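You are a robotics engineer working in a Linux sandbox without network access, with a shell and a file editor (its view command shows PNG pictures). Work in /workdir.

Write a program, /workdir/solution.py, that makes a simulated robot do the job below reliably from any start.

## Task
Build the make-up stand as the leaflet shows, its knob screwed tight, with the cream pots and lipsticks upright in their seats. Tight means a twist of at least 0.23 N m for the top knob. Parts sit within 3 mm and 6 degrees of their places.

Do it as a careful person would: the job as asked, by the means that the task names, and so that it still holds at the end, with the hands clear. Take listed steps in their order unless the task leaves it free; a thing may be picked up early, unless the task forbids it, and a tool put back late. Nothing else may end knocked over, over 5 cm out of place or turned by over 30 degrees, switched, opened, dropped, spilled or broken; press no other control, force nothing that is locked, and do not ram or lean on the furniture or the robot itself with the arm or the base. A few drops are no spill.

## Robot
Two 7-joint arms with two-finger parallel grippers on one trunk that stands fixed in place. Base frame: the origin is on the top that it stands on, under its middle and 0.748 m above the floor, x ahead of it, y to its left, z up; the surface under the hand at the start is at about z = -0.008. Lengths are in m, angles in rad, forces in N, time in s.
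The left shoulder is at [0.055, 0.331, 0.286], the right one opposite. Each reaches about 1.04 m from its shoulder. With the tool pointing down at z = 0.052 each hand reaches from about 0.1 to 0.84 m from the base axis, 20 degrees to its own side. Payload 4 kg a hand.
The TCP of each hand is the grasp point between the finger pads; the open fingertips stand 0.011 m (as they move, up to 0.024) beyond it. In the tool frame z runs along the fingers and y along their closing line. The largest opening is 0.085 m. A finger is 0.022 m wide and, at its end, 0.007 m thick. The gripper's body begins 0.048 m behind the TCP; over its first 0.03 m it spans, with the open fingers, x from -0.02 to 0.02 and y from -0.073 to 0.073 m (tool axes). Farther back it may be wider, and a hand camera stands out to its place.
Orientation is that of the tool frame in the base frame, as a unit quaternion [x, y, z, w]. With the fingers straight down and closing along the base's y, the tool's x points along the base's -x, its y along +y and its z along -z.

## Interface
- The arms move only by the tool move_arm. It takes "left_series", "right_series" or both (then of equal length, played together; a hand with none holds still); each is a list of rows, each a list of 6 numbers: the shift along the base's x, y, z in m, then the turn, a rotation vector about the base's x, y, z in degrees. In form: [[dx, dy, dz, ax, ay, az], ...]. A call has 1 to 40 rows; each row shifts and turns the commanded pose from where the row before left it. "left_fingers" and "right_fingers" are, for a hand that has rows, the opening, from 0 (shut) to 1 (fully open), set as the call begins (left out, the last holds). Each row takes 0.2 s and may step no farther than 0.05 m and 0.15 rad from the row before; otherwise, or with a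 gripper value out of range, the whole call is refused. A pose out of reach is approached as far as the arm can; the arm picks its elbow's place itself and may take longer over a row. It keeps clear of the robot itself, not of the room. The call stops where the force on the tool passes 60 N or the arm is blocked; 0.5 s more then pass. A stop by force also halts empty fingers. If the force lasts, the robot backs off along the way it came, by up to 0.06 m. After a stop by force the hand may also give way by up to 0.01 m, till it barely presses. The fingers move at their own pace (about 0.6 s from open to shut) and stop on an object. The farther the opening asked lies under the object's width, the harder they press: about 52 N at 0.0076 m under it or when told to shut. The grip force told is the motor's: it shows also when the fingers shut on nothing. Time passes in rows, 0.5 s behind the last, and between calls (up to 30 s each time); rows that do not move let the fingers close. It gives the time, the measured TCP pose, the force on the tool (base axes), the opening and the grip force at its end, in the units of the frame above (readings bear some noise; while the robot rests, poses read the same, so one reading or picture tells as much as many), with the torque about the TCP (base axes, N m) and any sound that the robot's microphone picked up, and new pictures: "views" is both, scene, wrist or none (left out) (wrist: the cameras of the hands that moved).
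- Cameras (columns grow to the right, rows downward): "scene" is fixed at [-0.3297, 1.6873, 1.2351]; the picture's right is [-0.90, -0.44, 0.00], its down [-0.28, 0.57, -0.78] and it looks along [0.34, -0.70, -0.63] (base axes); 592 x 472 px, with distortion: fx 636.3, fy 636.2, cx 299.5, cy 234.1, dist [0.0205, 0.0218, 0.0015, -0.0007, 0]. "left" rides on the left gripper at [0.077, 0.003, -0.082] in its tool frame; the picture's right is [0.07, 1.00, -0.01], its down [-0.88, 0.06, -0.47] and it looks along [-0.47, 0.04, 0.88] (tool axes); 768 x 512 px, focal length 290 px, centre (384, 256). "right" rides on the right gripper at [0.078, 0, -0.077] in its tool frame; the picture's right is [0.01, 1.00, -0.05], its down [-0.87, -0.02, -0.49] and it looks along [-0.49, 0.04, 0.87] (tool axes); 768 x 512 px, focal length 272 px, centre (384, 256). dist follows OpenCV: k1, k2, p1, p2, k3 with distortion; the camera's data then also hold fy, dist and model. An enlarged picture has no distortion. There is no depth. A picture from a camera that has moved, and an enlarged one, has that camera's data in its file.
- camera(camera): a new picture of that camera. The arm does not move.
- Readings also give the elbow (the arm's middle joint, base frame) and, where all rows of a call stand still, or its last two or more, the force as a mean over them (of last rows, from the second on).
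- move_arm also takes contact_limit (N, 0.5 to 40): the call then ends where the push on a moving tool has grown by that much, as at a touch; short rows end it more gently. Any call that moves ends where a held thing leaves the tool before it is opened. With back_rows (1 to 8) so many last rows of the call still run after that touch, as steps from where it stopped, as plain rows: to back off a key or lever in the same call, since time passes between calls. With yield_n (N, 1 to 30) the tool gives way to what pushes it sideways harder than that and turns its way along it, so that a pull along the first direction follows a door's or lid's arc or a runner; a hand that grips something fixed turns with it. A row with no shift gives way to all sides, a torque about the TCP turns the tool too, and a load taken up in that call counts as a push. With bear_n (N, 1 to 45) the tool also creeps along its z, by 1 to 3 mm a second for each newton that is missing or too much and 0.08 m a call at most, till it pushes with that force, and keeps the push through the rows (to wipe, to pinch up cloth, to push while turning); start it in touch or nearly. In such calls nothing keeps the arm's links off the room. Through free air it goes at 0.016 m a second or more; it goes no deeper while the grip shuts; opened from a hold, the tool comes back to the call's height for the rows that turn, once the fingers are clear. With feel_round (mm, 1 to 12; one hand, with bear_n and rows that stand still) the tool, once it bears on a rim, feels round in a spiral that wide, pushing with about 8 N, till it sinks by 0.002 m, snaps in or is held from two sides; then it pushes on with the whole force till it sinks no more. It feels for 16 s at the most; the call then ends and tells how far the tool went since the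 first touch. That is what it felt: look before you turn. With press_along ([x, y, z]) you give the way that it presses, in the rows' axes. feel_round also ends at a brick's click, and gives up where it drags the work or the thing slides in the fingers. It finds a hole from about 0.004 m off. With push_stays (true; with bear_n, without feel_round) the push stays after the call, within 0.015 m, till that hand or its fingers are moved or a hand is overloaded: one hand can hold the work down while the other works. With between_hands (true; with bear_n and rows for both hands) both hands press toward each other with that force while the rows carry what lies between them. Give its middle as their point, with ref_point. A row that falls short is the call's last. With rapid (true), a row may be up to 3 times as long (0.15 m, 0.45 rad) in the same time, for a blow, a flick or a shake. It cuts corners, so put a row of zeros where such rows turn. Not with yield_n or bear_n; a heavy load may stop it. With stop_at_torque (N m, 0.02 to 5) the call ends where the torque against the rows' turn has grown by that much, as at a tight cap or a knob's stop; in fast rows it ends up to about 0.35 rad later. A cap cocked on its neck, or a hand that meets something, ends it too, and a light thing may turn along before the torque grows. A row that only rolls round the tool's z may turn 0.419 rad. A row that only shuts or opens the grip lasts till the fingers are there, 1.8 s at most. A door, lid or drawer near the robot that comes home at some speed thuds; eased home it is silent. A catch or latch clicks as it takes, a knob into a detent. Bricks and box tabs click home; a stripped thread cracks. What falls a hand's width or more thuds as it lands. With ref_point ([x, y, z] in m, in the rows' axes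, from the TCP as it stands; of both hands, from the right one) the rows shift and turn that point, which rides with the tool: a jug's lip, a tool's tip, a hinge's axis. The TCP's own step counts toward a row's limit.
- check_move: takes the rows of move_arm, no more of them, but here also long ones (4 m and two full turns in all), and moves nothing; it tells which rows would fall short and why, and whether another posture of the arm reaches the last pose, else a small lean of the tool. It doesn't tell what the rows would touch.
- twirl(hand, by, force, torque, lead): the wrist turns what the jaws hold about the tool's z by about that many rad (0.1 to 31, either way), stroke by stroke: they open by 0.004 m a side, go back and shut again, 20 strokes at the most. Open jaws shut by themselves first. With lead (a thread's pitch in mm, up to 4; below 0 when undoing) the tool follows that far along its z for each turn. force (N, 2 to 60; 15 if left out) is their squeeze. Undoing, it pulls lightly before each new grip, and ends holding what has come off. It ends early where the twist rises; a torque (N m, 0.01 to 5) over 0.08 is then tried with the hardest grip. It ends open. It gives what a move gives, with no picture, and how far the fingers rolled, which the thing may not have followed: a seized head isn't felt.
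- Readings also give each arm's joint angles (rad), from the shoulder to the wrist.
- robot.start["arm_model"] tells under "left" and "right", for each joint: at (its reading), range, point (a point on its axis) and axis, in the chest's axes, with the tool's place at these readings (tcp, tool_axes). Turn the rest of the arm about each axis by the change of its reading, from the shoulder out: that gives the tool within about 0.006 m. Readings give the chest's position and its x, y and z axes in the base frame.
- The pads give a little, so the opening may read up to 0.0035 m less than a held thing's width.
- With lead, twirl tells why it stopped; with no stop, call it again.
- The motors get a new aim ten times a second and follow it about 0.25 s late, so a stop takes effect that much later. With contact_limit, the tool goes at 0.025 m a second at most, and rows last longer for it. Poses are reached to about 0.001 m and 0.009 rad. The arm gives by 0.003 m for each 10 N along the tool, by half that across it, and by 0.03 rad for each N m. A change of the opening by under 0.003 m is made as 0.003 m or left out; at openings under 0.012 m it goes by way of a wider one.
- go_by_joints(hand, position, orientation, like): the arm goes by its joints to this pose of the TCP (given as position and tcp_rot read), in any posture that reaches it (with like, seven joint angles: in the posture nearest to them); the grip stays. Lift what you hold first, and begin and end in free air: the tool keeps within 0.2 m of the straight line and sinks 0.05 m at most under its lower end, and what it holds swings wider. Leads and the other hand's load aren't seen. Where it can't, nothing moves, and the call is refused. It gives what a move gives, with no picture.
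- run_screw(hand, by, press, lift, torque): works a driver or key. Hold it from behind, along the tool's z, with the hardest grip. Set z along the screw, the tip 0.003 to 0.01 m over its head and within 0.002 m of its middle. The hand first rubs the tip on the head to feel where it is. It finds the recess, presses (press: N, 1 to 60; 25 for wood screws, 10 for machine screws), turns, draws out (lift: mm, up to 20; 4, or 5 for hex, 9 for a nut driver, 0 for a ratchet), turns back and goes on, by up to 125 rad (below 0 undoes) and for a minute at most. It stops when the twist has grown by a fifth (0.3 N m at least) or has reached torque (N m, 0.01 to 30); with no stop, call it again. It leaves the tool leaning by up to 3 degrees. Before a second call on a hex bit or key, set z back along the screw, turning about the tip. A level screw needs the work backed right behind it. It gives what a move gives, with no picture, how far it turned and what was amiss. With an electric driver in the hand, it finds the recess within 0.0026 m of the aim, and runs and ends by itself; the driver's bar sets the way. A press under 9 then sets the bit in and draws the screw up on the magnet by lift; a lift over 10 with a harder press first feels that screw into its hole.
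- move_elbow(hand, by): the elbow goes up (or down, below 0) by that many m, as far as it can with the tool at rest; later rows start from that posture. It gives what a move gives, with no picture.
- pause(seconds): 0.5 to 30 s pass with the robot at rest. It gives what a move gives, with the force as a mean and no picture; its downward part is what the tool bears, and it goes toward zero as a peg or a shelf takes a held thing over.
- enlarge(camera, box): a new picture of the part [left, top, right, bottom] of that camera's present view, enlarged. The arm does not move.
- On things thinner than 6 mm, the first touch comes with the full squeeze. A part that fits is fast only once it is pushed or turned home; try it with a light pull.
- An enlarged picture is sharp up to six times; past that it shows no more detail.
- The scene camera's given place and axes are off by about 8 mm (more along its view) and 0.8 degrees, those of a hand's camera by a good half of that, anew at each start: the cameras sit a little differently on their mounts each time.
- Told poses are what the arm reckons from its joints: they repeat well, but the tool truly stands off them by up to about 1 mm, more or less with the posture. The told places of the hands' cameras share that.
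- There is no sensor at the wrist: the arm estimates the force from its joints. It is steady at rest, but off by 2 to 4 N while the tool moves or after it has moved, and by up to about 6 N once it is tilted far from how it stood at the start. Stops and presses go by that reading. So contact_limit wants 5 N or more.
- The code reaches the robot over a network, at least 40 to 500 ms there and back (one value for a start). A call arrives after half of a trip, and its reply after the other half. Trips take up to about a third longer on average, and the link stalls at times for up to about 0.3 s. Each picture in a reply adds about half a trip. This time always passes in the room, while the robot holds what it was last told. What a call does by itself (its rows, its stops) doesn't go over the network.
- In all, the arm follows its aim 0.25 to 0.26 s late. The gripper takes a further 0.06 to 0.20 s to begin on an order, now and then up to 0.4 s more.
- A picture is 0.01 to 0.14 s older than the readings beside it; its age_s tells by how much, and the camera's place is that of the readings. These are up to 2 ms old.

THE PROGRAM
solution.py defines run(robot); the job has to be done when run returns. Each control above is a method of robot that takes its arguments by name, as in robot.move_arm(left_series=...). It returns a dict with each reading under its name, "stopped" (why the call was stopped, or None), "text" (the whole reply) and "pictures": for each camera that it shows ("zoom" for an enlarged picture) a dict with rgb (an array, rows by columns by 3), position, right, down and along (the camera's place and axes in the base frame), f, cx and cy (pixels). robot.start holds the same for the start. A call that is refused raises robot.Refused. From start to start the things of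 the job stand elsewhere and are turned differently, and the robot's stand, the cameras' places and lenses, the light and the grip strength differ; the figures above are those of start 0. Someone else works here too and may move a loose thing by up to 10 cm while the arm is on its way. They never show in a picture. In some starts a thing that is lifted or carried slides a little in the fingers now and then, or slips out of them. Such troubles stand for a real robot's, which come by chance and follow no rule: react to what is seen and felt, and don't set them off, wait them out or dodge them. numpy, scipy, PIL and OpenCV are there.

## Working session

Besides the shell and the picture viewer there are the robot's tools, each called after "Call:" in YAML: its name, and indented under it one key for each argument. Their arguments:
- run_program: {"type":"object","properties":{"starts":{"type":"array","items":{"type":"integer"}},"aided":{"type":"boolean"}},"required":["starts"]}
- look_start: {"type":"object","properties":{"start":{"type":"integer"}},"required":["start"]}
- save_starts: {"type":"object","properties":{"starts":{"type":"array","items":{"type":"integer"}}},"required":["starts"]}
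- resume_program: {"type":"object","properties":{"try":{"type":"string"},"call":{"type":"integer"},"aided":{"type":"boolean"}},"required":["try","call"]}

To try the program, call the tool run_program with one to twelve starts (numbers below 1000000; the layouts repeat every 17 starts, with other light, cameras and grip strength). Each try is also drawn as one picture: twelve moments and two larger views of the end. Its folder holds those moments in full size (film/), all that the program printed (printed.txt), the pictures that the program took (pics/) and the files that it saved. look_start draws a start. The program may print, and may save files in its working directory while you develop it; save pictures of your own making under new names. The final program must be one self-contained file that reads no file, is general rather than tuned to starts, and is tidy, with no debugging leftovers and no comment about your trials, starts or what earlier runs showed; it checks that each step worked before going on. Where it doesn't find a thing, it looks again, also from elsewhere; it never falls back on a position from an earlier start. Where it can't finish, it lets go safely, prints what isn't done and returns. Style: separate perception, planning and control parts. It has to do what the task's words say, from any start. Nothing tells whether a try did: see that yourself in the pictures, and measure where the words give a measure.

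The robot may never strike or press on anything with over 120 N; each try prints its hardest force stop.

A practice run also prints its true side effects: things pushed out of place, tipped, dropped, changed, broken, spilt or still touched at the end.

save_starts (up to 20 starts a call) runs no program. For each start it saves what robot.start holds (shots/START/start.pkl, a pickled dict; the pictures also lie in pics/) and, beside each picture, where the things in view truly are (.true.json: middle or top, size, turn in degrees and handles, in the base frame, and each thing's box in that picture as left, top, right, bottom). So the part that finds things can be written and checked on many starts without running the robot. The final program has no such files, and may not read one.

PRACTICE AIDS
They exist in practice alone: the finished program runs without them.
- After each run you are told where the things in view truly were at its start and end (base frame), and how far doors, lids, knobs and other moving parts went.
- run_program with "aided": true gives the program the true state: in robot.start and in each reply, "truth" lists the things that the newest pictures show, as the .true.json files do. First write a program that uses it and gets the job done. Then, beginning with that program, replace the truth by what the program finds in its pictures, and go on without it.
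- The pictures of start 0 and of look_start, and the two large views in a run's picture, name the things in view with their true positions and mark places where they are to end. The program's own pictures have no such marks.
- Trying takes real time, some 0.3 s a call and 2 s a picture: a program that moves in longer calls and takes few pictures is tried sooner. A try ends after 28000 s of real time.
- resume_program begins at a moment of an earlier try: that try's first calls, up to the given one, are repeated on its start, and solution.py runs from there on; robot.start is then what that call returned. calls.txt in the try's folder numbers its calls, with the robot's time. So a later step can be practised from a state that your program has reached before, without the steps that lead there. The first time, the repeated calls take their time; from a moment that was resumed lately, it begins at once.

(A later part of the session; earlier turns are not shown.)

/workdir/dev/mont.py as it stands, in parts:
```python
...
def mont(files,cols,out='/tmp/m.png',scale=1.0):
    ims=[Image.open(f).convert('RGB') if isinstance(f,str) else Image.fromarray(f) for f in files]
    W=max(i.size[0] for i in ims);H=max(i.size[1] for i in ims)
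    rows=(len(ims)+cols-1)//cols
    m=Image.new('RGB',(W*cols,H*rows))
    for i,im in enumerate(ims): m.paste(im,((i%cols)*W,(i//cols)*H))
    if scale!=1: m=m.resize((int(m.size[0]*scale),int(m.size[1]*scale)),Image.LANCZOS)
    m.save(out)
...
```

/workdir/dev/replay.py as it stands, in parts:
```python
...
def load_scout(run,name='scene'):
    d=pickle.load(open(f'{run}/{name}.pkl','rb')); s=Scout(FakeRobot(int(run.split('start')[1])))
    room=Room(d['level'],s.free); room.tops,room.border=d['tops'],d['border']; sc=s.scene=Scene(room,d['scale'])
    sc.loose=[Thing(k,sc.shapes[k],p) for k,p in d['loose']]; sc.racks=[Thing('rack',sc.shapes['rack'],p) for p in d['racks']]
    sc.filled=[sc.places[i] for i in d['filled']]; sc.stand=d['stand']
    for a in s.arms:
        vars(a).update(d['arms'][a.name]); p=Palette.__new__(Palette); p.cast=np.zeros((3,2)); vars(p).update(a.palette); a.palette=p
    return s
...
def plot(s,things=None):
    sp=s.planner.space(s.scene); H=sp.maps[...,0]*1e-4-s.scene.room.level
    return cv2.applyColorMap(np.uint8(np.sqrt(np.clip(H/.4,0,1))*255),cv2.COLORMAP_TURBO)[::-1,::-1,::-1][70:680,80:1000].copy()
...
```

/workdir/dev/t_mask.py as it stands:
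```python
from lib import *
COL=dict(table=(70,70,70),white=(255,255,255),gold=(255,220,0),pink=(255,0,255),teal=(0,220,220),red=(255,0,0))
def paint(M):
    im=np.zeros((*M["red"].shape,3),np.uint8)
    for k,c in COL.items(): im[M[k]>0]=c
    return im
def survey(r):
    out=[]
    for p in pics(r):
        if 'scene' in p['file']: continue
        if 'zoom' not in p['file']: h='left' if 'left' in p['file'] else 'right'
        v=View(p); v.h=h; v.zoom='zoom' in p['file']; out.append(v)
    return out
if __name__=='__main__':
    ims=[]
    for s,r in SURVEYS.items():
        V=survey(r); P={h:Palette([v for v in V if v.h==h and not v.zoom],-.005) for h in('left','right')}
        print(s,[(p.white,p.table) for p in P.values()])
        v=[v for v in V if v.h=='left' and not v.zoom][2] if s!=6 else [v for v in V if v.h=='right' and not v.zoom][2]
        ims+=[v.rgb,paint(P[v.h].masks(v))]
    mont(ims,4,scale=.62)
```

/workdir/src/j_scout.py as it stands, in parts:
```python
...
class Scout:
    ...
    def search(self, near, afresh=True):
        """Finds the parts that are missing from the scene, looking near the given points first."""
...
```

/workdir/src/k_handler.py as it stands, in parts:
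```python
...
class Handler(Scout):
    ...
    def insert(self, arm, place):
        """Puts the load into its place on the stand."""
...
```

Call:
run_program:
  starts: [200,201,202,203,204,205,206,207,208,209,210,211]
  aided: true

```text
start 200: the program ran to its end; ended at 410 s after 154 calls; force stops 0; side effects: none; picture: runs/024_start200/film.png
truly, at the start (base frame, m): stand foot middle [0.358, -0.029, 0.082], turned 15.0 degrees; large tier middle [0.456, 0.356, 0.009], turned -83.0 degrees; small tier middle [0.387, -0.25, 0.009], turned -74.0 degrees; square sleeve middle [0.501, -0.096, 0.033], turned 119.0 degrees; long divider middle [0.211, 0.426, 0.02], turned -5.0 degrees; long divider middle [0.207, 0.388, 0.02], turned -5.0 degrees; long divider middle [0.204, 0.349, 0.02], turned -5.0 degrees; long divider middle [0.201, 0.311, 0.02], turned -5.0 degrees; short divider middle [0.211, -0.116, 0.016], turned 6.0 degrees; short divider middle [0.215, -0.154, 0.016], turned 6.0 degrees; short divider middle [0.216, -0.194, 0.016], turned 6.0 degrees; short divider middle [0.223, -0.231, 0.016], turned 6.0 degrees; cream pot middle [0.321, 0.175, 0.013], turned 58.0 degrees; lipstick middle [0.201, 0.023, 0.031], turned -28.0 degrees; cream pot middle [0.218, 0.231, 0.013], turned 106.0 degrees; lipstick middle [0.212, 0.065, 0.031], turned -76.0 degrees
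truly, at the end (base frame, m): stand foot middle [0.358, -0.029, 0.082], turned 15.0 degrees; large tier middle [0.358, -0.029, 0.028], turned -74.0 degrees; small tier middle [0.387, -0.25, 0.009], turned -74.0 degrees; square sleeve middle [0.501, -0.096, 0.033], turned 119.0 degrees; long divider middle [0.211, 0.426, 0.02], turned -5.0 degrees; long divider middle [0.208, 0.388, 0.02], turned -5.0 degrees; long divider middle [0.3, -0.046, 0.039], turned -163.0 degrees; long divider middle [0.201, 0.311, 0.02], turned -5.0 degrees; short divider middle [0.211, -0.116, 0.016], turned 6.0 degrees; short divider middle [0.215, -0.154, 0.016], turned 6.0 degrees; short divider middle [0.216, -0.194, 0.016], turned 6.0 degrees; short divider middle [0.223, -0.231, 0.016], turned 6.0 degrees; cream pot middle [0.321, 0.175, 0.013], turned 58.0 degrees; lipstick middle [0.201, 0.023, 0.031], turned -28.0 degrees; cream pot middle [0.218, 0.231, 0.013], turned 106.0 degrees; lipstick middle [0.212, 0.065, 0.031], turned -76.0 degrees
Trying again: no arm can get to where it is needed.
Trying again: the left arm refused to move: it found no way there; nothing moved.
Trying again: the left arm refused to move: it found no way there; nothing moved.
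Trying again: the left arm refused to move: it found no way there; nothing moved.
Trying again: the left arm refused to move: it found no way there; nothing moved.
Trying again: the left arm refused to move: it found no way there; nothing moved.
Not done: 3 x long divider, 4 x pot, 1 x sleeve, 1 x small tier, 4 x short divider, 1 x knob, 4 x lipstick, tightening the knob
t 410 cpu 79

start 201: the simulator could not run this start; take another

start 202: the program ran to its end; ended at 1557 s after 1044 calls; force stops 0; side effects: none; picture: runs/024_start202/film.png
truly, at the start (base frame, m): stand foot middle [0.306, -0.056, 0.071], turned -100.0 degrees; large tier middle [0.522, 0.184, 0.007], turned -106.0 degrees; small tier middle [0.389, -0.406, 0.007], turned -132.0 degrees; square sleeve middle [0.397, -0.278, 0.028], turned 171.0 degrees; long divider middle [0.207, -0.278, 0.017], turned -165.0 degrees; long divider middle [0.368, 0.252, 0.017], turned -13.0 degrees; long divider middle [0.34, 0.154, 0.017], turned -12.0 degrees; short divider middle [0.355, 0.221, 0.013], turned 168.0 degrees; short divider middle [0.216, -0.311, 0.013], turned -165.0 degrees; short divider middle [0.337, 0.19, 0.013], turned -12.0 degrees; cream pot middle [0.231, 0.159, 0.011], turned -24.0 degrees; lipstick middle [0.132, -0.182, 0.027], turned 107.0 degrees; cream pot middle [0.107, 0.123, 0.011], turned 172.0 degrees; lipstick middle [0.266, -0.387, 0.027], turned -8.0 degrees; cream pot middle [0.244, 0.053, 0.011], turned 114.0 degrees; lipstick middle [0.099, -0.116, 0.027], turned 72.0 degrees
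truly, at the end (base frame, m): large tier middle [0.302, -0.052, 0.024], turned 68.0 degrees; small tier middle [0.302, -0.053, 0.123], turned -110.0 degrees; square sleeve middle [0.302, -0.052, 0.073], turned 158.0 degrees; long divider middle [0.321, -0.004, 0.033], turned -112.0 degrees; long divider middle [0.35, -0.072, 0.033], turned 158.0 degrees; long divider middle [0.283, -0.1, 0.033], turned -112.0 degrees; long divider middle [0.254, -0.033, 0.033], turned -22.0 degrees; short divider middle [0.316, -0.014, 0.129], turned 70.0 degrees; short divider middle [0.264, -0.039, 0.129], turned 160.0 degrees; short divider middle [0.288, -0.091, 0.129], turned 70.0 degrees; short divider middle [0.34, -0.067, 0.129], turned -20.0 degrees; cream pot middle [0.324, -0.104, 0.031], turned -36.0 degrees; lipstick middle [0.32, -0.093, 0.146], turned 129.0 degrees; cream pot middle [0.353, -0.03, 0.031], turned -123.0 degrees; lipstick middle [0.262, -0.071, 0.146], turned -19.0 degrees; cream pot middle [0.251, -0.075, 0.031], turned -6.0 degrees
Trying again: the large tier does not go into its place.
Trying again: the long divider does not sit well.
Trying again: the pot is no longer where it was.
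t 1557 cpu 160

start 203: the program ran to its end; ended at 1222 s after 715 calls; force stops 0; side effects: none; picture: runs/024_start203/film.png
truly, at the start (base frame, m): stand foot middle [0.333, 0.455, 0.075], turned 88.0 degrees; large tier middle [0.508, 0.11, 0.008], turned -89.0 degrees; small tier middle [0.56, 0.718, 0.008], turned -81.0 degrees; square sleeve middle [0.462, 0.368, 0.03], turned -148.0 degrees; long divider middle [0.382, 0.784, 0.019], turned -35.0 degrees; long divider middle [0.362, 0.755, 0.019], turned -35.0 degrees; long divider middle [0.301, 0.167, 0.019], turned 172.0 degrees; long divider middle [0.305, 0.237, 0.019], turned 172.0 degrees; short divider middle [0.3, 0.203, 0.015], turned -8.0 degrees; short divider middle [0.298, 0.274, 0.015], turned 173.0 degrees; short divider middle [0.322, 0.698, 0.015], turned -35.0 degrees; short divider middle [0.332, 0.734, 0.015], turned 146.0 degrees; cream pot middle [0.479, 0.533, 0.012], turned 26.0 degrees; lipstick middle [0.447, 0.476, 0.028], turned 54.0 degrees; cream pot middle [0.185, 0.557, 0.012], turned -136.0 degrees; lipstick middle [0.088, 0.186, 0.028], turned 11.0 degrees
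truly, at the end (base frame, m): stand foot middle [0.359, 0.44, 0.075], turned 92.0 degrees; large tier middle [0.359, 0.44, 0.026], turned 3.0 degrees; small tier middle [0.359, 0.44, 0.128], turned -87.0 degrees; long divider middle [0.362, 0.386, 0.035], turned -87.0 degrees; long divider middle [0.305, 0.437, 0.035], turned -177.0 degrees; long divider middle [0.413, 0.442, 0.035], turned -177.0 degrees; long divider middle [0.356, 0.494, 0.035], turned -87.0 degrees; short divider middle [0.493, 0.259, -0.005], turned 164.0 degrees; short divider middle [0.317, 0.437, 0.134], turned 3.0 degrees; short divider middle [0.361, 0.399, 0.134], turned -87.0 degrees; short divider middle [0.357, 0.482, 0.134], turned 93.0 degrees; cream pot middle [0.397, 0.482, 0.033], turned 16.0 degrees; lipstick middle [0.52, 0.479, 0.028], turned 55.0 degrees; cream pot middle [0.401, 0.401, 0.033], turned 178.0 degrees; lipstick middle [0.088, 0.186, 0.028], turned 11.0 degrees; cream pot middle [0.32, 0.398, 0.033], turned 150.0 degrees
Trying again: the small tier is no longer where it was.
Trying again: the short divider slipped out of the fingers.
Trying again: the short divider slipped out of the fingers.
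Trying again: the short divider does not go into its place.
Trying again: no hand has room to move the short divider.
Trying again: no hand has room to move the short divider.
Not done: 1 x short divider, 1 x knob, 4 x lipstick, tightening the knob
t 1222 cpu 150

start 204: the program ran to its end; ended at 636 s after 319 calls; force stops 0; side effects: none; picture: runs/024_start204/film.png
truly, at the start (base frame, m): stand foot middle [0.258, 0.445, 0.075], turned 0.0 degrees; large tier middle [0.441, 0.755, 0.007], turned -90.0 degrees; small tier middle [0.427, 0.136, 0.007], turned -77.0 degrees; square sleeve middle [0.501, 0.382, 0.029], turned -155.0 degrees; long divider middle [0.217, 0.785, 0.018], turned 39.0 degrees; long divider middle [0.239, 0.757, 0.018], turned 39.0 degrees; long divider middle [0.262, 0.729, 0.018], turned 39.0 degrees; long divider middle [0.285, 0.701, 0.018], turned 39.0 degrees; short divider middle [0.214, 0.273, 0.014], turned 28.0 degrees; short divider middle [0.231, 0.241, 0.014], turned 28.0 degrees; short divider middle [0.247, 0.209, 0.014], turned 28.0 degrees; short divider middle [0.264, 0.177, 0.014], turned 28.0 degrees; cream pot middle [0.193, 0.078, 0.011], turned -130.0 degrees; lipstick middle [0.129, 0.453, 0.028], turned 154.0 degrees; cream pot middle [0.101, 0.532, 0.011], turned 108.0 degrees; lipstick middle [0.129, 0.273, 0.028], turned -145.0 degrees
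truly, at the end (base frame, m): stand foot middle [0.359, 0.321, 0.075], turned 1.0 degrees; large tier middle [0.359, 0.321, 0.025], turned -87.0 degrees; small tier middle [0.427, 0.136, 0.007], turned -77.0 degrees; square sleeve middle [0.501, 0.382, 0.029], turned -155.0 degrees; long divider middle [0.415, 0.324, 0.035], turned 2.0 degrees; long divider middle [0.357, 0.377, 0.035], turned -87.0 degrees; long divider middle [0.346, 0.775, -0.006], turned 59.0 degrees; long divider middle [0.362, 0.265, 0.035], turned -88.0 degrees; short divider middle [0.214, 0.273, 0.014], turned 28.0 degrees; short divider middle [0.231, 0.241, 0.014], turned 28.0 degrees; short divider middle [0.247, 0.209, 0.014], turned 28.0 degrees; short divider middle [0.264, 0.177, 0.014], turned 28.0 degrees; cream pot middle [0.193, 0.078, 0.011], turned -130.0 degrees; lipstick middle [0.129, 0.453, 0.028], turned 154.0 degrees; cream pot middle [0.101, 0.532, 0.011], turned 108.0 degrees; lipstick middle [0.129, 0.273, 0.028], turned -145.0 degrees
Trying again: the long divider slipped out of the fingers.
Trying again: no hand has room to move the long divider.
Trying again: no hand has room to move the long divider.
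Trying again: no hand has room to move the long divider.
Trying again: no hand has room to move the long divider.
Trying again: no hand has room to move the long divider.
Not done: 1 x long divider, 4 x pot, 1 x sleeve, 1 x small tier, 4 x short divider, 1 x knob, 4 x lipstick, tightening the knob
t 636 cpu 119

start 205: the program ran to its end; ended at 2354 s after 1037 calls; force stops 2, the hardest at 73 N; side effects: none; picture: runs/024_start205/film.png
truly, at the start (base frame, m): stand foot middle [0.324, -0.04, 0.089], turned 172.0 degrees; large tier middle [0.457, 0.283, 0.015], turned -98.0 degrees; small tier middle [0.384, -0.31, 0.015], turned -88.0 degrees; square sleeve middle [0.214, 0.009, 0.039], turned 72.0 degrees; long divider middle [0.28, 0.222, 0.027], turned -4.0 degrees; long divider middle [0.286, 0.299, 0.027], turned -4.0 degrees; long divider middle [0.244, -0.286, 0.027], turned -178.0 degrees; long divider middle [0.241, -0.324, 0.027], turned 1.0 degrees; short divider middle [0.243, -0.248, 0.023], turned 1.0 degrees; short divider middle [0.283, 0.26, 0.023], turned 175.0 degrees; short divider middle [0.288, 0.337, 0.023], turned -5.0 degrees; cream pot middle [0.329, 0.139, 0.02], turned -175.0 degrees; lipstick middle [0.455, -0.141, 0.038], turned 8.0 degrees; cream pot middle [0.111, 0.136, 0.02], turned -75.0 degrees; lipstick middle [0.163, -0.12, 0.038], turned 126.0 degrees; cream pot middle [0.334, -0.173, 0.02], turned 46.0 degrees
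truly, at the end (base frame, m): stand foot middle [0.323, -0.04, 0.089], turned 171.0 degrees; large tier middle [0.323, -0.041, 0.035], turned -101.0 degrees; small tier middle [0.384, -0.31, 0.015], turned -88.0 degrees; square sleeve middle [0.19, 0.091, 0.039], turned 89.0 degrees; long divider middle [0.312, -0.099, 0.045], turned -101.0 degrees; long divider middle [0.266, -0.03, 0.045], turned 169.0 degrees; long divider middle [0.334, 0.017, 0.045], turned -101.0 degrees; long divider middle [0.381, -0.051, 0.045], turned -11.0 degrees; short divider middle [0.243, -0.247, 0.023], turned 1.0 degrees; short divider middle [0.283, 0.26, 0.023], turned 175.0 degrees; short divider middle [0.288, 0.337, 0.023], turned -5.0 degrees; short divider middle [0.245, -0.362, 0.023], turned 1.0 degrees; cream pot middle [0.272, -0.077, 0.043], turned 166.0 degrees; cream pot middle [0.111, 0.136, 0.02], turned -75.0 degrees; lipstick middle [0.163, -0.12, 0.038], turned 126.0 degrees; cream pot middle [0.52, -0.36, 0.02], turned 36.0 degrees
Trying again: the pot slipped out of the fingers.
Trying again: the pot slipped out of the fingers.
Trying again: the right arm did not get where it was sent: stopped (right hand): the force on the tool passed its limit at 73 N (the readings are from after the stop); the commanded pose is now the measured one.
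Trying again: the right arm did not get where it was sent: stopped (right hand): the force on the tool passed its limit at 66 N (the readings are from after the stop); the commanded pose is now the measured one.
Trying again: the right arm did not get where it was sent: out of reach.
Trying again: the right arm did not get where it was sent: out of reach.
Not done: 4 x pot, 1 x sleeve, 1 x small tier, 4 x short divider, 1 x knob, 4 x lipstick, tightening the knob
t 2354 cpu 344

start 206: the program ran to its end; ended at 1194 s after 669 calls; force stops 0; side effects: none; picture: runs/024_start206/film.png
truly, at the start (base frame, m): stand foot middle [0.227, 0.114, 0.086], turned 70.0 degrees; large tier middle [0.445, 0.51, 0.015], turned -99.0 degrees; small tier middle [0.464, -0.076, 0.015], turned -77.0 degrees; square sleeve middle [0.314, 0.281, 0.039], turned -38.0 degrees; long divider middle [0.213, 0.577, 0.027], turned -3.0 degrees; long divider middle [0.211, 0.54, 0.027], turned -3.0 degrees; long divider middle [0.209, 0.502, 0.027], turned -3.0 degrees; long divider middle [0.207, 0.465, 0.027], turned -3.0 degrees; short divider middle [0.294, -0.039, 0.023], turned -29.0 degrees; short divider middle [0.276, -0.072, 0.023], turned -29.0 degrees; short divider middle [0.258, -0.105, 0.023], turned -29.0 degrees; short divider middle [0.24, -0.138, 0.023], turned -29.0 degrees; cream pot middle [0.303, 0.351, 0.019], turned -108.0 degrees; lipstick middle [0.502, 0.129, 0.037], turned -131.0 degrees; cream pot middle [0.16, 0.398, 0.019], turned 91.0 degrees; lipstick middle [0.398, 0.178, 0.037], turned 149.0 degrees
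truly, at the end (base frame, m): stand foot middle [0.28, 0.121, 0.086], turned 90.0 degrees; large tier middle [0.28, 0.121, 0.034], turned -179.0 degrees; small tier middle [0.281, 0.121, 0.143], turned -88.0 degrees; square sleeve middle [0.281, 0.121, 0.089], turned -89.0 degrees; long divider middle [0.281, 0.064, 0.044], turned -89.0 degrees; long divider middle [0.279, 0.178, 0.044], turned 91.0 degrees; long divider middle [0.224, 0.12, 0.044], turned -179.0 degrees; long divider middle [0.338, 0.122, 0.044], turned 1.0 degrees; short divider middle [0.324, 0.122, 0.149], turned 2.0 degrees; short divider middle [0.282, 0.077, 0.149], turned -88.0 degrees; short divider middle [0.258, -0.105, 0.023], turned -29.0 degrees; short divider middle [0.236, 0.12, 0.149], turned 2.0 degrees; cream pot middle [0.322, 0.165, 0.042], turned -89.0 degrees; lipstick middle [0.502, 0.129, 0.037], turned -131.0 degrees; cream pot middle [0.238, 0.076, 0.042], turned -59.0 degrees; lipstick middle [0.398, 0.178, 0.037], turned 149.0 degrees
Trying again: a long divider is no longer where it was.
Trying again: no hand has room to move the short divider.
Trying again: no hand has room to move the short divider.
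Trying again: no hand has room to move the short divider.
Trying again: no hand has room to move the short divider.
Trying again: no hand has room to move the short divider.
Not done: 1 x short divider, 1 x knob, 4 x lipstick, tightening the knob
t 1194 cpu 175

start 207: the program ran to its end; ended at 783 s after 347 calls; force stops 0; side effects: none; picture: runs/024_start207/film.png
truly, at the start (base frame, m): stand foot middle [0.264, 0.111, 0.081], turned -16.0 degrees; large tier middle [0.489, 0.365, 0.008], turned -94.0 degrees; small tier middle [0.453, -0.255, 0.008], turned 160.0 degrees; square sleeve middle [0.25, -0.072, 0.032], turned -90.0 degrees; long divider middle [0.264, 0.36, 0.019], turned 15.0 degrees; long divider middle [0.274, 0.322, 0.019], turned 15.0 degrees; long divider middle [0.284, 0.285, 0.019], turned 15.0 degrees; long divider middle [0.293, 0.247, 0.019], turned 15.0 degrees; short divider middle [0.25, -0.156, 0.015], turned 18.0 degrees; short divider middle [0.253, -0.196, 0.015], turned 18.0 degrees; short divider middle [0.274, -0.23, 0.015], turned 18.0 degrees; short divider middle [0.286, -0.267, 0.015], turned 18.0 degrees; cream pot middle [0.468, 0.176, 0.012], turned -96.0 degrees; lipstick middle [0.35, -0.036, 0.03], turned -159.0 degrees; cream pot middle [0.154, 0.305, 0.012], turned -91.0 degrees; lipstick middle [0.409, 0.011, 0.03], turned -59.0 degrees
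truly, at the end (base frame, m): stand foot middle [0.281, 0.079, 0.081], turned -1.0 degrees; large tier middle [0.281, 0.079, 0.027], turned -94.0 degrees; small tier middle [0.453, -0.255, 0.008], turned 160.0 degrees; square sleeve middle [0.25, -0.072, 0.032], turned -90.0 degrees; long divider middle [0.277, 0.019, 0.038], turned -94.0 degrees; long divider middle [0.34, 0.075, 0.038], turned -4.0 degrees; long divider middle [0.285, 0.139, 0.038], turned -94.0 degrees; long divider middle [0.221, 0.083, 0.038], turned -4.0 degrees; short divider middle [0.25, -0.156, 0.015], turned 18.0 degrees; short divider middle [0.253, -0.196, 0.015], turned 18.0 degrees; short divider middle [0.274, -0.23, 0.015], turned 18.0 degrees; short divider middle [0.286, -0.267, 0.015], turned 18.0 degrees; cream pot middle [0.24, 0.127, 0.036], turned -79.0 degrees; lipstick middle [0.35, -0.036, 0.03], turned -159.0 degrees; cream pot middle [0.154, 0.306, 0.012], turned -92.0 degrees; lipstick middle [0.409, 0.011, 0.03], turned -59.0 degrees
Trying again: no arm can get to where it is needed.
Trying again: there is no room to put the pot down.
Trying again: there is no room to put the pot down.
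Trying again: there is no room to put the pot down.
Trying again: there is no room to put the pot down.
Trying again: there is no room to put the pot down.
Not done: 2 x pot, 1 x sleeve, 1 x small tier, 4 x short divider, 1 x knob, 4 x lipstick, tightening the knob
t 783 cpu 271

start 208: the program ran to its end; ended at 1210 s after 703 calls; force stops 0; side effects: none; picture: runs/024_start208/film.png
truly, at the start (base frame, m): stand foot middle [0.311, -0.014, 0.08], turned -73.0 degrees; large tier middle [0.47, 0.3, 0.013], turned -97.0 degrees; small tier middle [0.536, -0.294, 0.013], turned -65.0 degrees; square sleeve middle [0.515, -0.132, 0.035], turned -7.0 degrees; long divider middle [0.38, -0.343, 0.023], turned 159.0 degrees; long divider middle [0.299, 0.284, 0.023], turned -9.0 degrees; long divider middle [0.287, 0.251, 0.023], turned -10.0 degrees; long divider middle [0.305, 0.32, 0.023], turned 171.0 degrees; short divider middle [0.404, -0.276, 0.02], turned -20.0 degrees; short divider middle [0.392, -0.309, 0.02], turned -20.0 degrees; short divider middle [0.289, 0.214, 0.02], turned -8.0 degrees; short divider middle [0.359, -0.373, 0.02], turned -21.0 degrees; cream pot middle [0.499, -0.067, 0.017], turned -179.0 degrees; lipstick middle [0.229, -0.199, 0.033], turned 141.0 degrees; cream pot middle [0.445, 0.08, 0.017], turned 47.0 degrees; lipstick middle [0.456, -0.18, 0.033], turned 68.0 degrees
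truly, at the end (base frame, m): stand foot middle [0.313, -0.013, 0.08], turned -76.0 degrees; large tier middle [0.313, -0.012, 0.03], turned -165.0 degrees; small tier middle [0.313, -0.013, 0.134], turned 14.0 degrees; square sleeve middle [0.313, -0.013, 0.082], turned 14.0 degrees; long divider middle [0.299, 0.04, 0.04], turned -75.0 degrees; long divider middle [0.366, 0.002, 0.04], turned 15.0 degrees; long divider middle [0.327, -0.066, 0.04], turned -75.0 degrees; long divider middle [0.26, -0.026, 0.04], turned -165.0 degrees; short divider middle [0.273, -0.022, 0.14], turned 14.0 degrees; short divider middle [0.303, 0.029, 0.14], turned 104.0 degrees; short divider middle [0.323, -0.053, 0.14], turned -76.0 degrees; short divider middle [0.354, -0.002, 0.14], turned 14.0 degrees; cream pot middle [0.284, -0.062, 0.038], turned -81.0 degrees; lipstick middle [0.273, 0.012, 0.159], turned 139.0 degrees; cream pot middle [0.342, 0.038, 0.038], turned 128.0 degrees; lipstick middle [0.354, -0.037, 0.159], turned 100.0 degrees
t 1210 cpu 120

start 209: the program ran to its end; ended at 1008 s after 540 calls; force stops 0; side effects: none; picture: runs/024_start209/film.png
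truly, at the start (base frame, m): stand foot middle [0.373, 0.157, 0.076], turned -152.0 degrees; large tier middle [0.477, 0.443, 0.007], turned -76.0 degrees; small tier middle [0.456, -0.109, 0.007], turned 178.0 degrees; square sleeve middle [0.162, -0.147, 0.03], turned 87.0 degrees; long divider middle [0.289, 0.497, 0.018], turned -12.0 degrees; long divider middle [0.313, -0.121, 0.018], turned 1.0 degrees; long divider middle [0.273, 0.426, 0.018], turned -15.0 degrees; long divider middle [0.312, -0.193, 0.018], turned 1.0 degrees; short divider middle [0.313, -0.085, 0.014], turned -1.0 degrees; short divider middle [0.312, -0.157, 0.014], turned 179.0 degrees; short divider middle [0.276, 0.462, 0.014], turned 165.0 degrees; short divider middle [0.259, 0.392, 0.014], turned -15.0 degrees; cream pot middle [0.225, -0.004, 0.011], turned -87.0 degrees; lipstick middle [0.21, -0.05, 0.028], turned 83.0 degrees; lipstick middle [0.115, -0.104, 0.028], turned 99.0 degrees; cream pot middle [0.374, 0.28, 0.011], turned -158.0 degrees
truly, at the end (base frame, m): stand foot middle [0.396, 0.314, 0.076], turned -162.0 degrees; large tier middle [0.392, 0.313, 0.156], turned -39.0 degrees; small tier middle [0.456, -0.109, 0.007], turned 178.0 degrees; square sleeve middle [0.162, -0.147, 0.03], turned 87.0 degrees; long divider middle [0.289, 0.497, 0.018], turned -12.0 degrees; long divider middle [0.313, -0.121, 0.018], turned 1.0 degrees; long divider middle [0.273, 0.426, 0.018], turned -15.0 degrees; long divider middle [0.312, -0.193, 0.018], turned 1.0 degrees; short divider middle [0.313, -0.085, 0.014], turned -1.0 degrees; short divider middle [0.312, -0.157, 0.014], turned 179.0 degrees; short divider middle [0.276, 0.462, 0.014], turned 165.0 degrees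; short divider middle [0.259, 0.392, 0.014], turned -15.0 degrees; cream pot middle [0.225, -0.004, 0.011], turned -87.0 degrees; lipstick middle [0.21, -0.05, 0.028], turned 83.0 degrees; cream pot middle [0.194, 0.199, 0.011], turned -106.0 degrees; lipstick middle [0.115, -0.104, 0.028], turned 99.0 degrees
Trying again: a pot is no longer where it was.
Trying again: the large tier does not go into its place.
Trying again: the large tier does not go into its place.
Trying again: the large tier does not go into its place.
Trying again: the large tier does not go into its place.
Trying again: the large tier does not go into its place.
Not done: 1 x large tier, 4 x long divider, 4 x pot, 1 x sleeve, 1 x small tier, 4 x short divider, 1 x knob, 4 x lipstick, tightening the knob
t 1008 cpu 153

start 210: the program did not end by itself; ended at 213 s after 100 calls; force stops 0; side effects: none; picture: runs/024_start210/film.png
truly, at the start (base frame, m): stand foot middle [0.313, -0.161, 0.077], turned 120.0 degrees; large tier middle [0.69, -0.314, 0.009], turned -52.0 degrees; small tier middle [0.278, 0.145, 0.009], turned -128.0 degrees; square sleeve middle [0.327, -0.37, 0.031], turned 80.0 degrees; long divider middle [0.097, 0.058, 0.02], turned 46.0 degrees; long divider middle [0.124, 0.034, 0.02], turned 48.0 degrees; long divider middle [0.153, 0.014, 0.02], turned 47.0 degrees; long divider middle [0.431, -0.355, 0.02], turned 9.0 degrees; short divider middle [0.171, -0.02, 0.016], turned 47.0 degrees; short divider middle [0.441, -0.389, 0.016], turned 8.0 degrees; short divider middle [0.446, -0.425, 0.016], turned 8.0 degrees; short divider middle [0.448, -0.461, 0.016], turned 10.0 degrees; cream pot middle [0.517, -0.194, 0.013],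 turned -176.0 degrees; lipstick middle [0.194, -0.21, 0.03], turned 110.0 degrees; cream pot middle [0.356, -0.009, 0.013], turned 158.0 degrees; lipstick middle [0.526, -0.133, 0.03], turned -29.0 degrees
truly, at the end (base frame, m): stand foot middle [0.313, -0.161, 0.077], turned 120.0 degrees; large tier middle [0.69, -0.314, 0.009], turned -52.0 degrees; small tier middle [0.278, 0.145, 0.009], turned -128.0 degrees; square sleeve middle [0.327, -0.37, 0.031], turned 80.0 degrees; long divider middle [0.097, 0.058, 0.02], turned 46.0 degrees; long divider middle [0.124, 0.034, 0.02], turned 48.0 degrees; long divider middle [0.153, 0.014, 0.02], turned 47.0 degrees; long divider middle [0.431, -0.355, 0.02], turned 9.0 degrees; short divider middle [0.171, -0.02, 0.016], turned 47.0 degrees; short divider middle [0.441, -0.389, 0.016], turned 8.0 degrees; short divider middle [0.446, -0.425, 0.016], turned 8.0 degrees; short divider middle [0.448, -0.461, 0.016], turned 10.0 degrees; cream pot middle [0.517, -0.194, 0.013], turned -176.0 degrees; lipstick middle [0.194, -0.21, 0.03], turned 110.0 degrees; cream pot middle [0.356, -0.009, 0.013], turned 158.0 degrees; lipstick middle [0.526, -0.133, 0.03], turned -29.0 degrees

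start 211: the program ran to its end; ended at 825 s after 472 calls; force stops 0; side effects: none; picture: runs/024_start211/film.png
truly, at the start (base frame, m): stand foot middle [0.433, 0.1, 0.079], turned -73.0 degrees; large tier middle [0.52, 0.312, 0.01], turned -108.0 degrees; small tier middle [0.46, -0.275, 0.01], turned -100.0 degrees; square sleeve middle [0.527, 0.031, 0.033], turned -161.0 degrees; long divider middle [0.254, 0.254, 0.021], turned 9.0 degrees; long divider middle [0.269, 0.22, 0.021], turned 10.0 degrees; long divider middle [0.265, 0.183, 0.021], turned 9.0 degrees; long divider middle [0.27, 0.147, 0.021], turned 9.0 degrees; short divider middle [0.308, -0.179, 0.017], turned -16.0 degrees; short divider middle [0.298, -0.214, 0.017], turned -16.0 degrees; short divider middle [0.281, -0.247, 0.017], turned -14.0 degrees; short divider middle [0.285, -0.285, 0.017], turned -16.0 degrees; cream pot middle [0.444, -0.05, 0.014], turned 159.0 degrees; lipstick middle [0.26, -0.078, 0.031], turned 60.0 degrees; cream pot middle [0.49, -0.157, 0.014], turned -57.0 degrees; lipstick middle [0.209, -0.047, 0.031], turned -112.0 degrees
truly, at the end (base frame, m): stand foot middle [0.419, 0.076, 0.079], turned -89.0 degrees; large tier middle [0.419, 0.077, 0.028], turned -88.0 degrees; small tier middle [0.46, -0.275, 0.01], turned -100.0 degrees; square sleeve middle [0.52, -0.06, 0.033], turned -179.0 degrees; long divider middle [0.474, 0.079, 0.038], turned 2.0 degrees; long divider middle [0.421, 0.02, 0.038], turned -88.0 degrees; long divider middle [0.362, 0.075, 0.038], turned -178.0 degrees; long divider middle [0.417, 0.132, 0.038], turned 92.0 degrees; short divider middle [0.308, -0.179, 0.017], turned -16.0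 degrees; short divider middle [0.298, -0.214, 0.017], turned -16.0 degrees; short divider middle [0.281, -0.247, 0.017], turned -14.0 degrees; short divider middle [0.285, -0.285, 0.017], turned -16.0 degrees; cream pot middle [0.378, 0.034, 0.036], turned -30.0 degrees; lipstick middle [0.26, -0.078, 0.031], turned 60.0 degrees; cream pot middle [0.375, 0.117, 0.036], turned -38.0 degrees; lipstick middle [0.209, -0.047, 0.031], turned -112.0 degrees
Trying again: the left arm did not get where it was sent: out of reach.
Trying again: the left arm did not get where it was sent: out of reach.
Trying again: something is in the way where the long divider was to stand.
Trying again: something is in the way where the long divider was to stand.
Trying again: no hand has room to move the pot.
Trying again: no hand has room to move the pot.
Not done: 1 x pot, 1 x sleeve, 1 x small tier, 4 x short divider, 1 x knob, 4 x lipstick, tightening the knob
t 825 cpu 127
```

```bash
cd /workdir && cat > dev/lg.py <<'E'
import sys,re
run,a,b=sys.argv[1],float(sys.argv[2]),float(sys.argv[3]); full=len(sys.argv)>4
run=run if '_' in run else '%s_start%s'%tuple(run.split(':'))
for l in open('/workdir/runs/%s/log.txt'%run):
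    try: t=float(l[:6])
    except: continue
    if a<=t<=b and '_no' not in l and (full or '    . ' not in l):
        x=re.sub(' +',' ',l[12:].strip()).replace('[ ','[').replace(' ]',']').replace(', ',' ')
        if not (full and 'e' in sys.argv[4]): x=re.sub(r' e \[.*?\]','',x); x=re.sub(r' Mz \S+','',x)
        print(l[:6].strip(),re.sub(r'stopped.*?hand\): ','!',x)[:125])
E
for s in 203 204 205; do grep -B3 "TROUBLE.*slipped" runs/024_start$s/log.txt | sed 's/  */ /g' | cut -c1-170; done
python - <<'E'
import re,glob,numpy as np
P=[]
for f in glob.glob('/workdir/runs/024_*/log.txt'):
    prev={}
    for l in open(f):
        m=re.search(r'\. (\w) \[(.*?)\] e \[(.*?)\] F (.*)',l)
        if not m: continue
        p,e=[np.array(m.group(i).split(),float) for i in (2,3)]; h=m.group(1); ok='stopped' not in l and np.abs(e).max()<2.5
        if h in prev and ok and prev[h][2]:
            d=p-prev[h][0]
            if np.hypot(*d[:2])<4 and d[2]<-3: P.append(np.r_[prev[h][1],e,d[2]])
        prev[h]=(p,e,ok)
P=np.array(P); print(len(P),P.std(0).round(2),P.mean(0).round(2))
for lo,hi in ((-10,-3),(-25,-10),(-200,-25)):
    Q=P[(P[:,6]>lo)&(P[:,6]<=hi)]; print(lo,hi,len(Q),Q.std(0).round(2)[3:6],[np.polyfit(Q[:,i],Q[:,3+i],1)[0].round(2) for i in range(3)],(Q[:,3:6]-Q[:,:3]).std(0).round(2))
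E
```

```text
 897.5 124.7 . l [305.8 202.4 42.8] e [-0.3 -0. -0.1] F [-1.9, 1.6, 2.5] w 16.0 g 0.0 Mz 0.09 
 899.1 124.7 . l [306. 202.3 42.5] e [-0.1 -0.1 -0.4] F [-1.2, 2.1, 2.3] w 4.0 g 78.0 Mz 0.08 
 900.7 124.7 . l [305.8 202.3 82.9] e [-0.3 -0.1 -0. ] F [-1.4, -0.2, 1.4] w 0.0 g 66.1 Mz -0.02 stopped in row 3 (left hand): the held thing left the tool; the commanded
 900.7 124.7 TROUBLE the short divider slipped out of the fingers
--
 985.9 134.1 INSERT left short divider 12
 988.6 134.2 . l [305.4 202.9 163.6] e [-0. 0.1 0.5] F [-2.1, 0.9, -0.2] w 4.0 g 78.5 Mz 0.00 
 990.6 134.2 . l [365.4 272.1 193.6] e [ -41.6 -171.2 -63.8] F [-2.6, 1.4, 3.2] w 0.0 g 66.3 Mz 0.04 stopped (left hand): the held thing left the tool; the commanded pose
 990.6 134.2 TROUBLE the short divider slipped out of the fingers
 506.3 103.2 FIT 054 held long divider q 0.98 w 0.97 n 173 [ 0.5 -0.7 0.1 0.1 0.9 0.2]
 506.3 103.2 INSERT left long divider 5
 509.2 103.4 . l [264.5 729.6 160.9] e [ 0.3 -0.5 -5.1] F [0.3, -0.5, -3.1] w 0.0 g 53.0 Mz 0.02 stopped in row 4 (left hand): the held thing left the tool; the commanded
 509.2 103.4 TROUBLE the long divider slipped out of the fingers
 340.0 73.7 . r [ 522.3 -359. 60.3] e [-0.1 0.4 -0.1] F [-1.9, -0.1, 2.2] w 42.0 g 3.9 Mz 0.09 
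 341.4 73.7 . r [ 521.7 -359.8 52.2] e [-0.1 -0.2 0.1] F [-1.1, 0.7, 1.5] w 42.0 g 4.0 Mz 0.07 
 344.0 73.8 . r [ 521.5 -358.8 38.8] e [-0.3 0.3 1.9] F [-1.6, 1.0, 2.8] w 42.0 g 4.3 Mz 0.22 stopped in row 1 (right hand): the held thing left the tool; the commanded 
 344.0 73.8 TROUBLE the pot slipped out of the fingers
--
 915.6 122.3 . l [268.1 -78.7 82. ] e [ 0. -0.2 -0.6] F [2.2, -1.5, -0.2] w 43.5 g 1.7 Mz 0.15 
 916.9 122.3 . l [268.2 -78.2 74.7] e [-0.2 -0. -0.2] F [2.0, -1.5, -1.1] w 43.5 g 1.4 Mz 0.19 
 918.7 122.3 . l [268.8 -78.9 62. ] e [ 0.3 -0.5 0.6] F [1.0, -0.6, 1.8] w 43.5 g 1.7 Mz 0.13 stopped in row 1 (left hand): the held thing left the tool; the commanded p
 918.7 122.3 TROUBLE the pot slipped out of the fingers
983 [ 0.38  0.4   0.4   0.39  0.4   0.55 43.32] [-3.000e-02  2.000e-02 -1.000e-01 -1.000e-02  3.000e-02 -2.000e-02
 -3.775e+01]
-10 -3 283 [0.42 0.45 0.44] [np.float64(0.45), np.float64(0.5), np.float64(0.28)] [0.45 0.45 0.52]
-25 -10 235 [0.38 0.4  0.58] [np.float64(0.34), np.float64(0.41), np.float64(0.44)] [0.44 0.43 0.6 ]
-200 -25 457 [0.38 0.37 0.58] [np.float64(0.25), np.float64(0.25), np.float64(0.02)] [0.45 0.48 0.69]
```

```bash
cd /workdir && python dev/lg.py 024:205 310 345 f | tail -22; python dev/lg.py 024:205 345 2400 | grep -v -E '^\S+ (FIT|search|DOWN|LEFT|INSERT)' | head -40; grep -c search runs/024_start205/log.txt
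```

```text
311.3 . r [335. -172.2 38.3] F [-1.8 0.1 3.4] w 49.5 g 0.0
312.8 . r [335. -172.2 38.3] F [-1.8 0.0 3.4] w 44.7 g 0.2
314.4 . r [335. -172.2 38.3] F [-1.8 0.0 3.5] w 50.0 g 0.1
315.9 . r [335. -172.2 38.3] F [-1.9 0.1 3.5] w 44.0 g 0.4
317.7 . r [335. -172.2 38.3] F [-1.9 0.1 3.4] w 50.0 g 0.0
319.4 . r [335. -172.2 38.3] F [-1.9 0.1 3.6] w 44.0 g 0.2
320.9 . r [335. -172.2 38.3] F [-1.9 0.1 3.5] w 49.3 g 0.0
322.5 . r [335. -172.2 38.4] F [-1.8 0.2 3.6] w 43.5 g 0.9
324.1 . r [335.1 -172.2 38.4] F [-1.9 0.1 3.5] w 49.5 g 0.2
325.9 . r [335.1 -172.1 38.6] F [-1.7 0.2 4.0] w 42.0 g 4.5
327.6 . r [334.8 -171.4 78.4] F [-2.7 0.4 0.4] w 42.0 g 4.0
327.6 FIT 022 held pot q 0.62 w 0.32 n 267 [-0.4 0.7 -0.4 1. 0.6 0.]
327.6 SET DOWN right pot [0.52 -0.36 -0.001]
331.4 . r [334.7 -171.9 158.5] F [-2.7 -0.7 0.3] w 42.0 g 4.3
334.4 . r [522.1 -360.4 267.9] F [-1.9 0.7 1.8] w 42.0 g 4.4
336.9 . r [520.5 -359.3 107.7] F [-3.1 -0.9 1.3] w 42.0 g 4.5
336.9 FIT 024 held pot q 0.70 w 0.37 n 262 [-0.1 -0.8 0. -0.1 0.2 0.]
340.0 . r [522.3 -359. 60.3] F [-1.9 -0.1 2.2] w 42.0 g 3.9
341.4 . r [521.7 -359.8 52.2] F [-1.1 0.7 1.5] w 42.0 g 4.0
344.0 . r [521.5 -358.8 38.8] F [-1.6 1.0 2.8] w 42.0 g 4.3 !the held thing left the tool; the commanded
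344.0 TROUBLE the pot slipped out of the fingers
556.7 found sleeve [0.191 0.091 0.038] yaw 89 tilt 0.1 [np.float64(0.99)]
556.7 found knob [0.092 -0.051 0.016] yaw -156 tilt 0.3 [np.float64(0.99)]
556.7 found large tier [0.457 0.283 0.015] yaw -98 tilt 0.1 [np.float64(0.99)]
556.7 found pot [0.185 0.333 0.02] yaw 87 tilt 0.3 [np.float64(0.99)]
556.7 found small tier [0.384 -0.31 0.015] yaw -88 tilt 0.1 [np.float64(0.98)]
556.7 found foot [0.324 -0.04 0.088] yaw 172 tilt 0.1 [np.float64(0.95)]
556.7 found lipstick [0.182 -0.265 0.037] yaw -155 tilt 0.4 [np.float64(0.95)]
556.7 found long divider [0.286 0.299 0.027] yaw 176 tilt 0.4 [np.float64(0.93)]
556.7 found long divider [0.28 0.222 0.028] yaw 176 tilt 0.3 [np.float64(0.93)]
556.7 found short divider [0.285 0.263 0.019] yaw 175 tilt 4.2 [np.float64(0.93)]
556.7 found short divider [0.244 -0.363 0.024] yaw -179 tilt 0.6 [np.float64(0.93)]
556.7 found short divider [0.243 -0.248 0.025] yaw -179 tilt 3.3 [np.float64(0.93)]
556.7 found lipstick [0.149 0.03 0.037] yaw 73 tilt 0.5 [np.float64(0.91)]
556.7 found long divider [0.245 -0.286 0.027] yaw -179 tilt 0.3 [np.float64(0.91)]
556.7 found long divider [0.241 -0.325 0.028] yaw -180 tilt 1.0 [np.float64(0.91)]
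556.7 found pot [0.112 0.136 0.02] yaw 86 tilt 0.9 [np.float64(0.89)]
556.7 found pot [0.329 0.139 0.021] yaw 83 tilt 0.4 [np.float64(0.87)]
556.7 found pot [0.521 -0.361 0.02] yaw -159 tilt 0.9 [np.float64(0.86)]
556.7 found lipstick [0.164 -0.12 0.036] yaw 79 tilt 0.4 [np.float64(0.86)]
556.7 found short divider [0.289 0.337 0.023] yaw 175 tilt 0.5 [np.float64(0.86)]
556.7 found lipstick [0.456 -0.142 0.037] yaw 147 tilt 0.2 [np.float64(0.79)]
556.7 PICK left foot [0.324 -0.04 0.088] cost 0.2 lean 0
580.9 SET DOWN left foot [0.323 -0.041 -0.001]
609.5 PICK left large tier [0.457 0.283 0.015] cost 1.9 lean 10
670.6 PICK left long divider [0.245 -0.286 0.027] cost 0.7 lean 10
717.0 PICK left long divider [0.241 -0.325 0.028] cost 0.8 lean 10
767.4 PICK left long divider [0.28 0.222 0.028] cost 0.6 lean 20
813.9 PICK left long divider [0.286 0.299 0.027] cost 1.3 lean 20
867.1 PICK left pot [0.329 0.139 0.021] cost 1.0 lean 10
918.7 TROUBLE the pot slipped out of the fingers
1235.5 TROUBLE the right arm did not get where it was sent: !the force on the tool passed its limit at 73 N (the readings are from a
1577.2 TROUBLE the right arm did not get where it was sent: !the force on the tool passed its limit at 66 N (the readings are from a
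1976.7 TROUBLE the right arm did not get where it was sent: out of reach
2348.0 TROUBLE the right arm did not get where it was sent: out of reach
214
```

```bash
cd /workdir && python dev/lg.py 024:205 1225 1236 f | tail -6; python dev/lg.py 024:205 1965 1977 f | tail -4; python dev/lg.py 024:205 918 1236 | grep search | sed -n '1p;2p;5p;10p;20p;30p'; python dev/lg.py 024:205 344 560 | grep search | sed -n '1p;5p;10p;15p;20p;30p'; cat > /tmp/p.py <<'E'
import sys; sys.path.insert(0,'/workdir/dev')
from replay import *
s=load_scout('runs/024_start205','trouble3'); im=plot(s)
mont([im,np.array(Image.open('runs/024_start205/o/022_held.jpg'))],2,scale=.8)
E
sed -i '1a from PIL import Image' /tmp/p.py; python /tmp/p.py; ls runs/024_start205/film
```

```text
1229.5 . r [590.3 -617.7 438.5] F [-2.1 0.4 2.2] w 14.0 g 0.0
1229.5 search 76 {'pot': 1} 0 84
1235.5 . r [648.2 -381.1 464.4] F [-0.7 1.2 3.3] w 14.0 g 0.0 !the force on the tool passed its limit at 73 N (the r
1235.5 TROUBLE the right arm did not get where it was sent: !the force on the tool passed its limit at 73 N (the readings are from a
1235.5 search 0 {'pot': 4 'sleeve': 1 'small tier': 1 'short divider': 4 'knob': 1 'lipstick': 4} 0 0
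1970.9 . l [299.5 467.8 454.5] F [0.6 1.6 -2.4] w 13.5 g 0.1
1976.7 . r [619.2 -662.5 367.3] F [-34.4 8.4 -15.9] w 14.0 g 0.0
1976.7 TROUBLE the right arm did not get where it was sent: out of reach
1976.7 search 0 {'pot': 4 'sleeve': 1 'small tier': 1 'short divider': 4 'knob': 1 'lipstick': 4} 0 0
929.9 search 0 {'pot': 4 'sleeve': 1 'small tier': 1 'short divider': 4 'knob': 1 'lipstick': 4} 0 0
935.9 search 2 {'pot': 4 'sleeve': 1 'small tier': 1 'short divider': 4 'knob': 1 'lipstick': 4} 0 29
961.6 search 8 {'pot': 3 'sleeve': 1 'short divider': 2 'knob': 1 'lipstick': 1} 0 65
1003.5 search 18 {'pot': 1 'short divider': 2} 1 14
1068.6 search 38 {'pot': 1} 0 68
1163.8 search 58 {'pot': 1} 0 81
345.7 search 0 {'foot': 1 'large tier': 1 'long divider': 4 'pot': 4 'sleeve': 1 'small tier': 1 'short divider': 4 'knob': 1 'lips
378.4 search 8 {'foot': 1 'large tier': 1 'long divider': 2 'pot': 3 'sleeve': 1 'short divider': 2 'knob': 1 'lipstick': 3} 0 81
438.2 search 18 {'foot': 1 'large tier': 1 'long divider': 2 'pot': 3 'sleeve': 1 'short divider': 2 'lipstick': 2} 0 76
499.2 search 28 {'foot': 1 'lipstick': 1} 0 37
548.7 search 38 {'foot': 1 'lipstick': 1} 0 48
00_0s.png
01_58s.png
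02_118s.png
03_219s.png
04_378s.png
05_549s.png
06_835s.png
07_1089s.png
08_1347s.png
09_1660s.png
10_1946s.png
11_2354s.png
```

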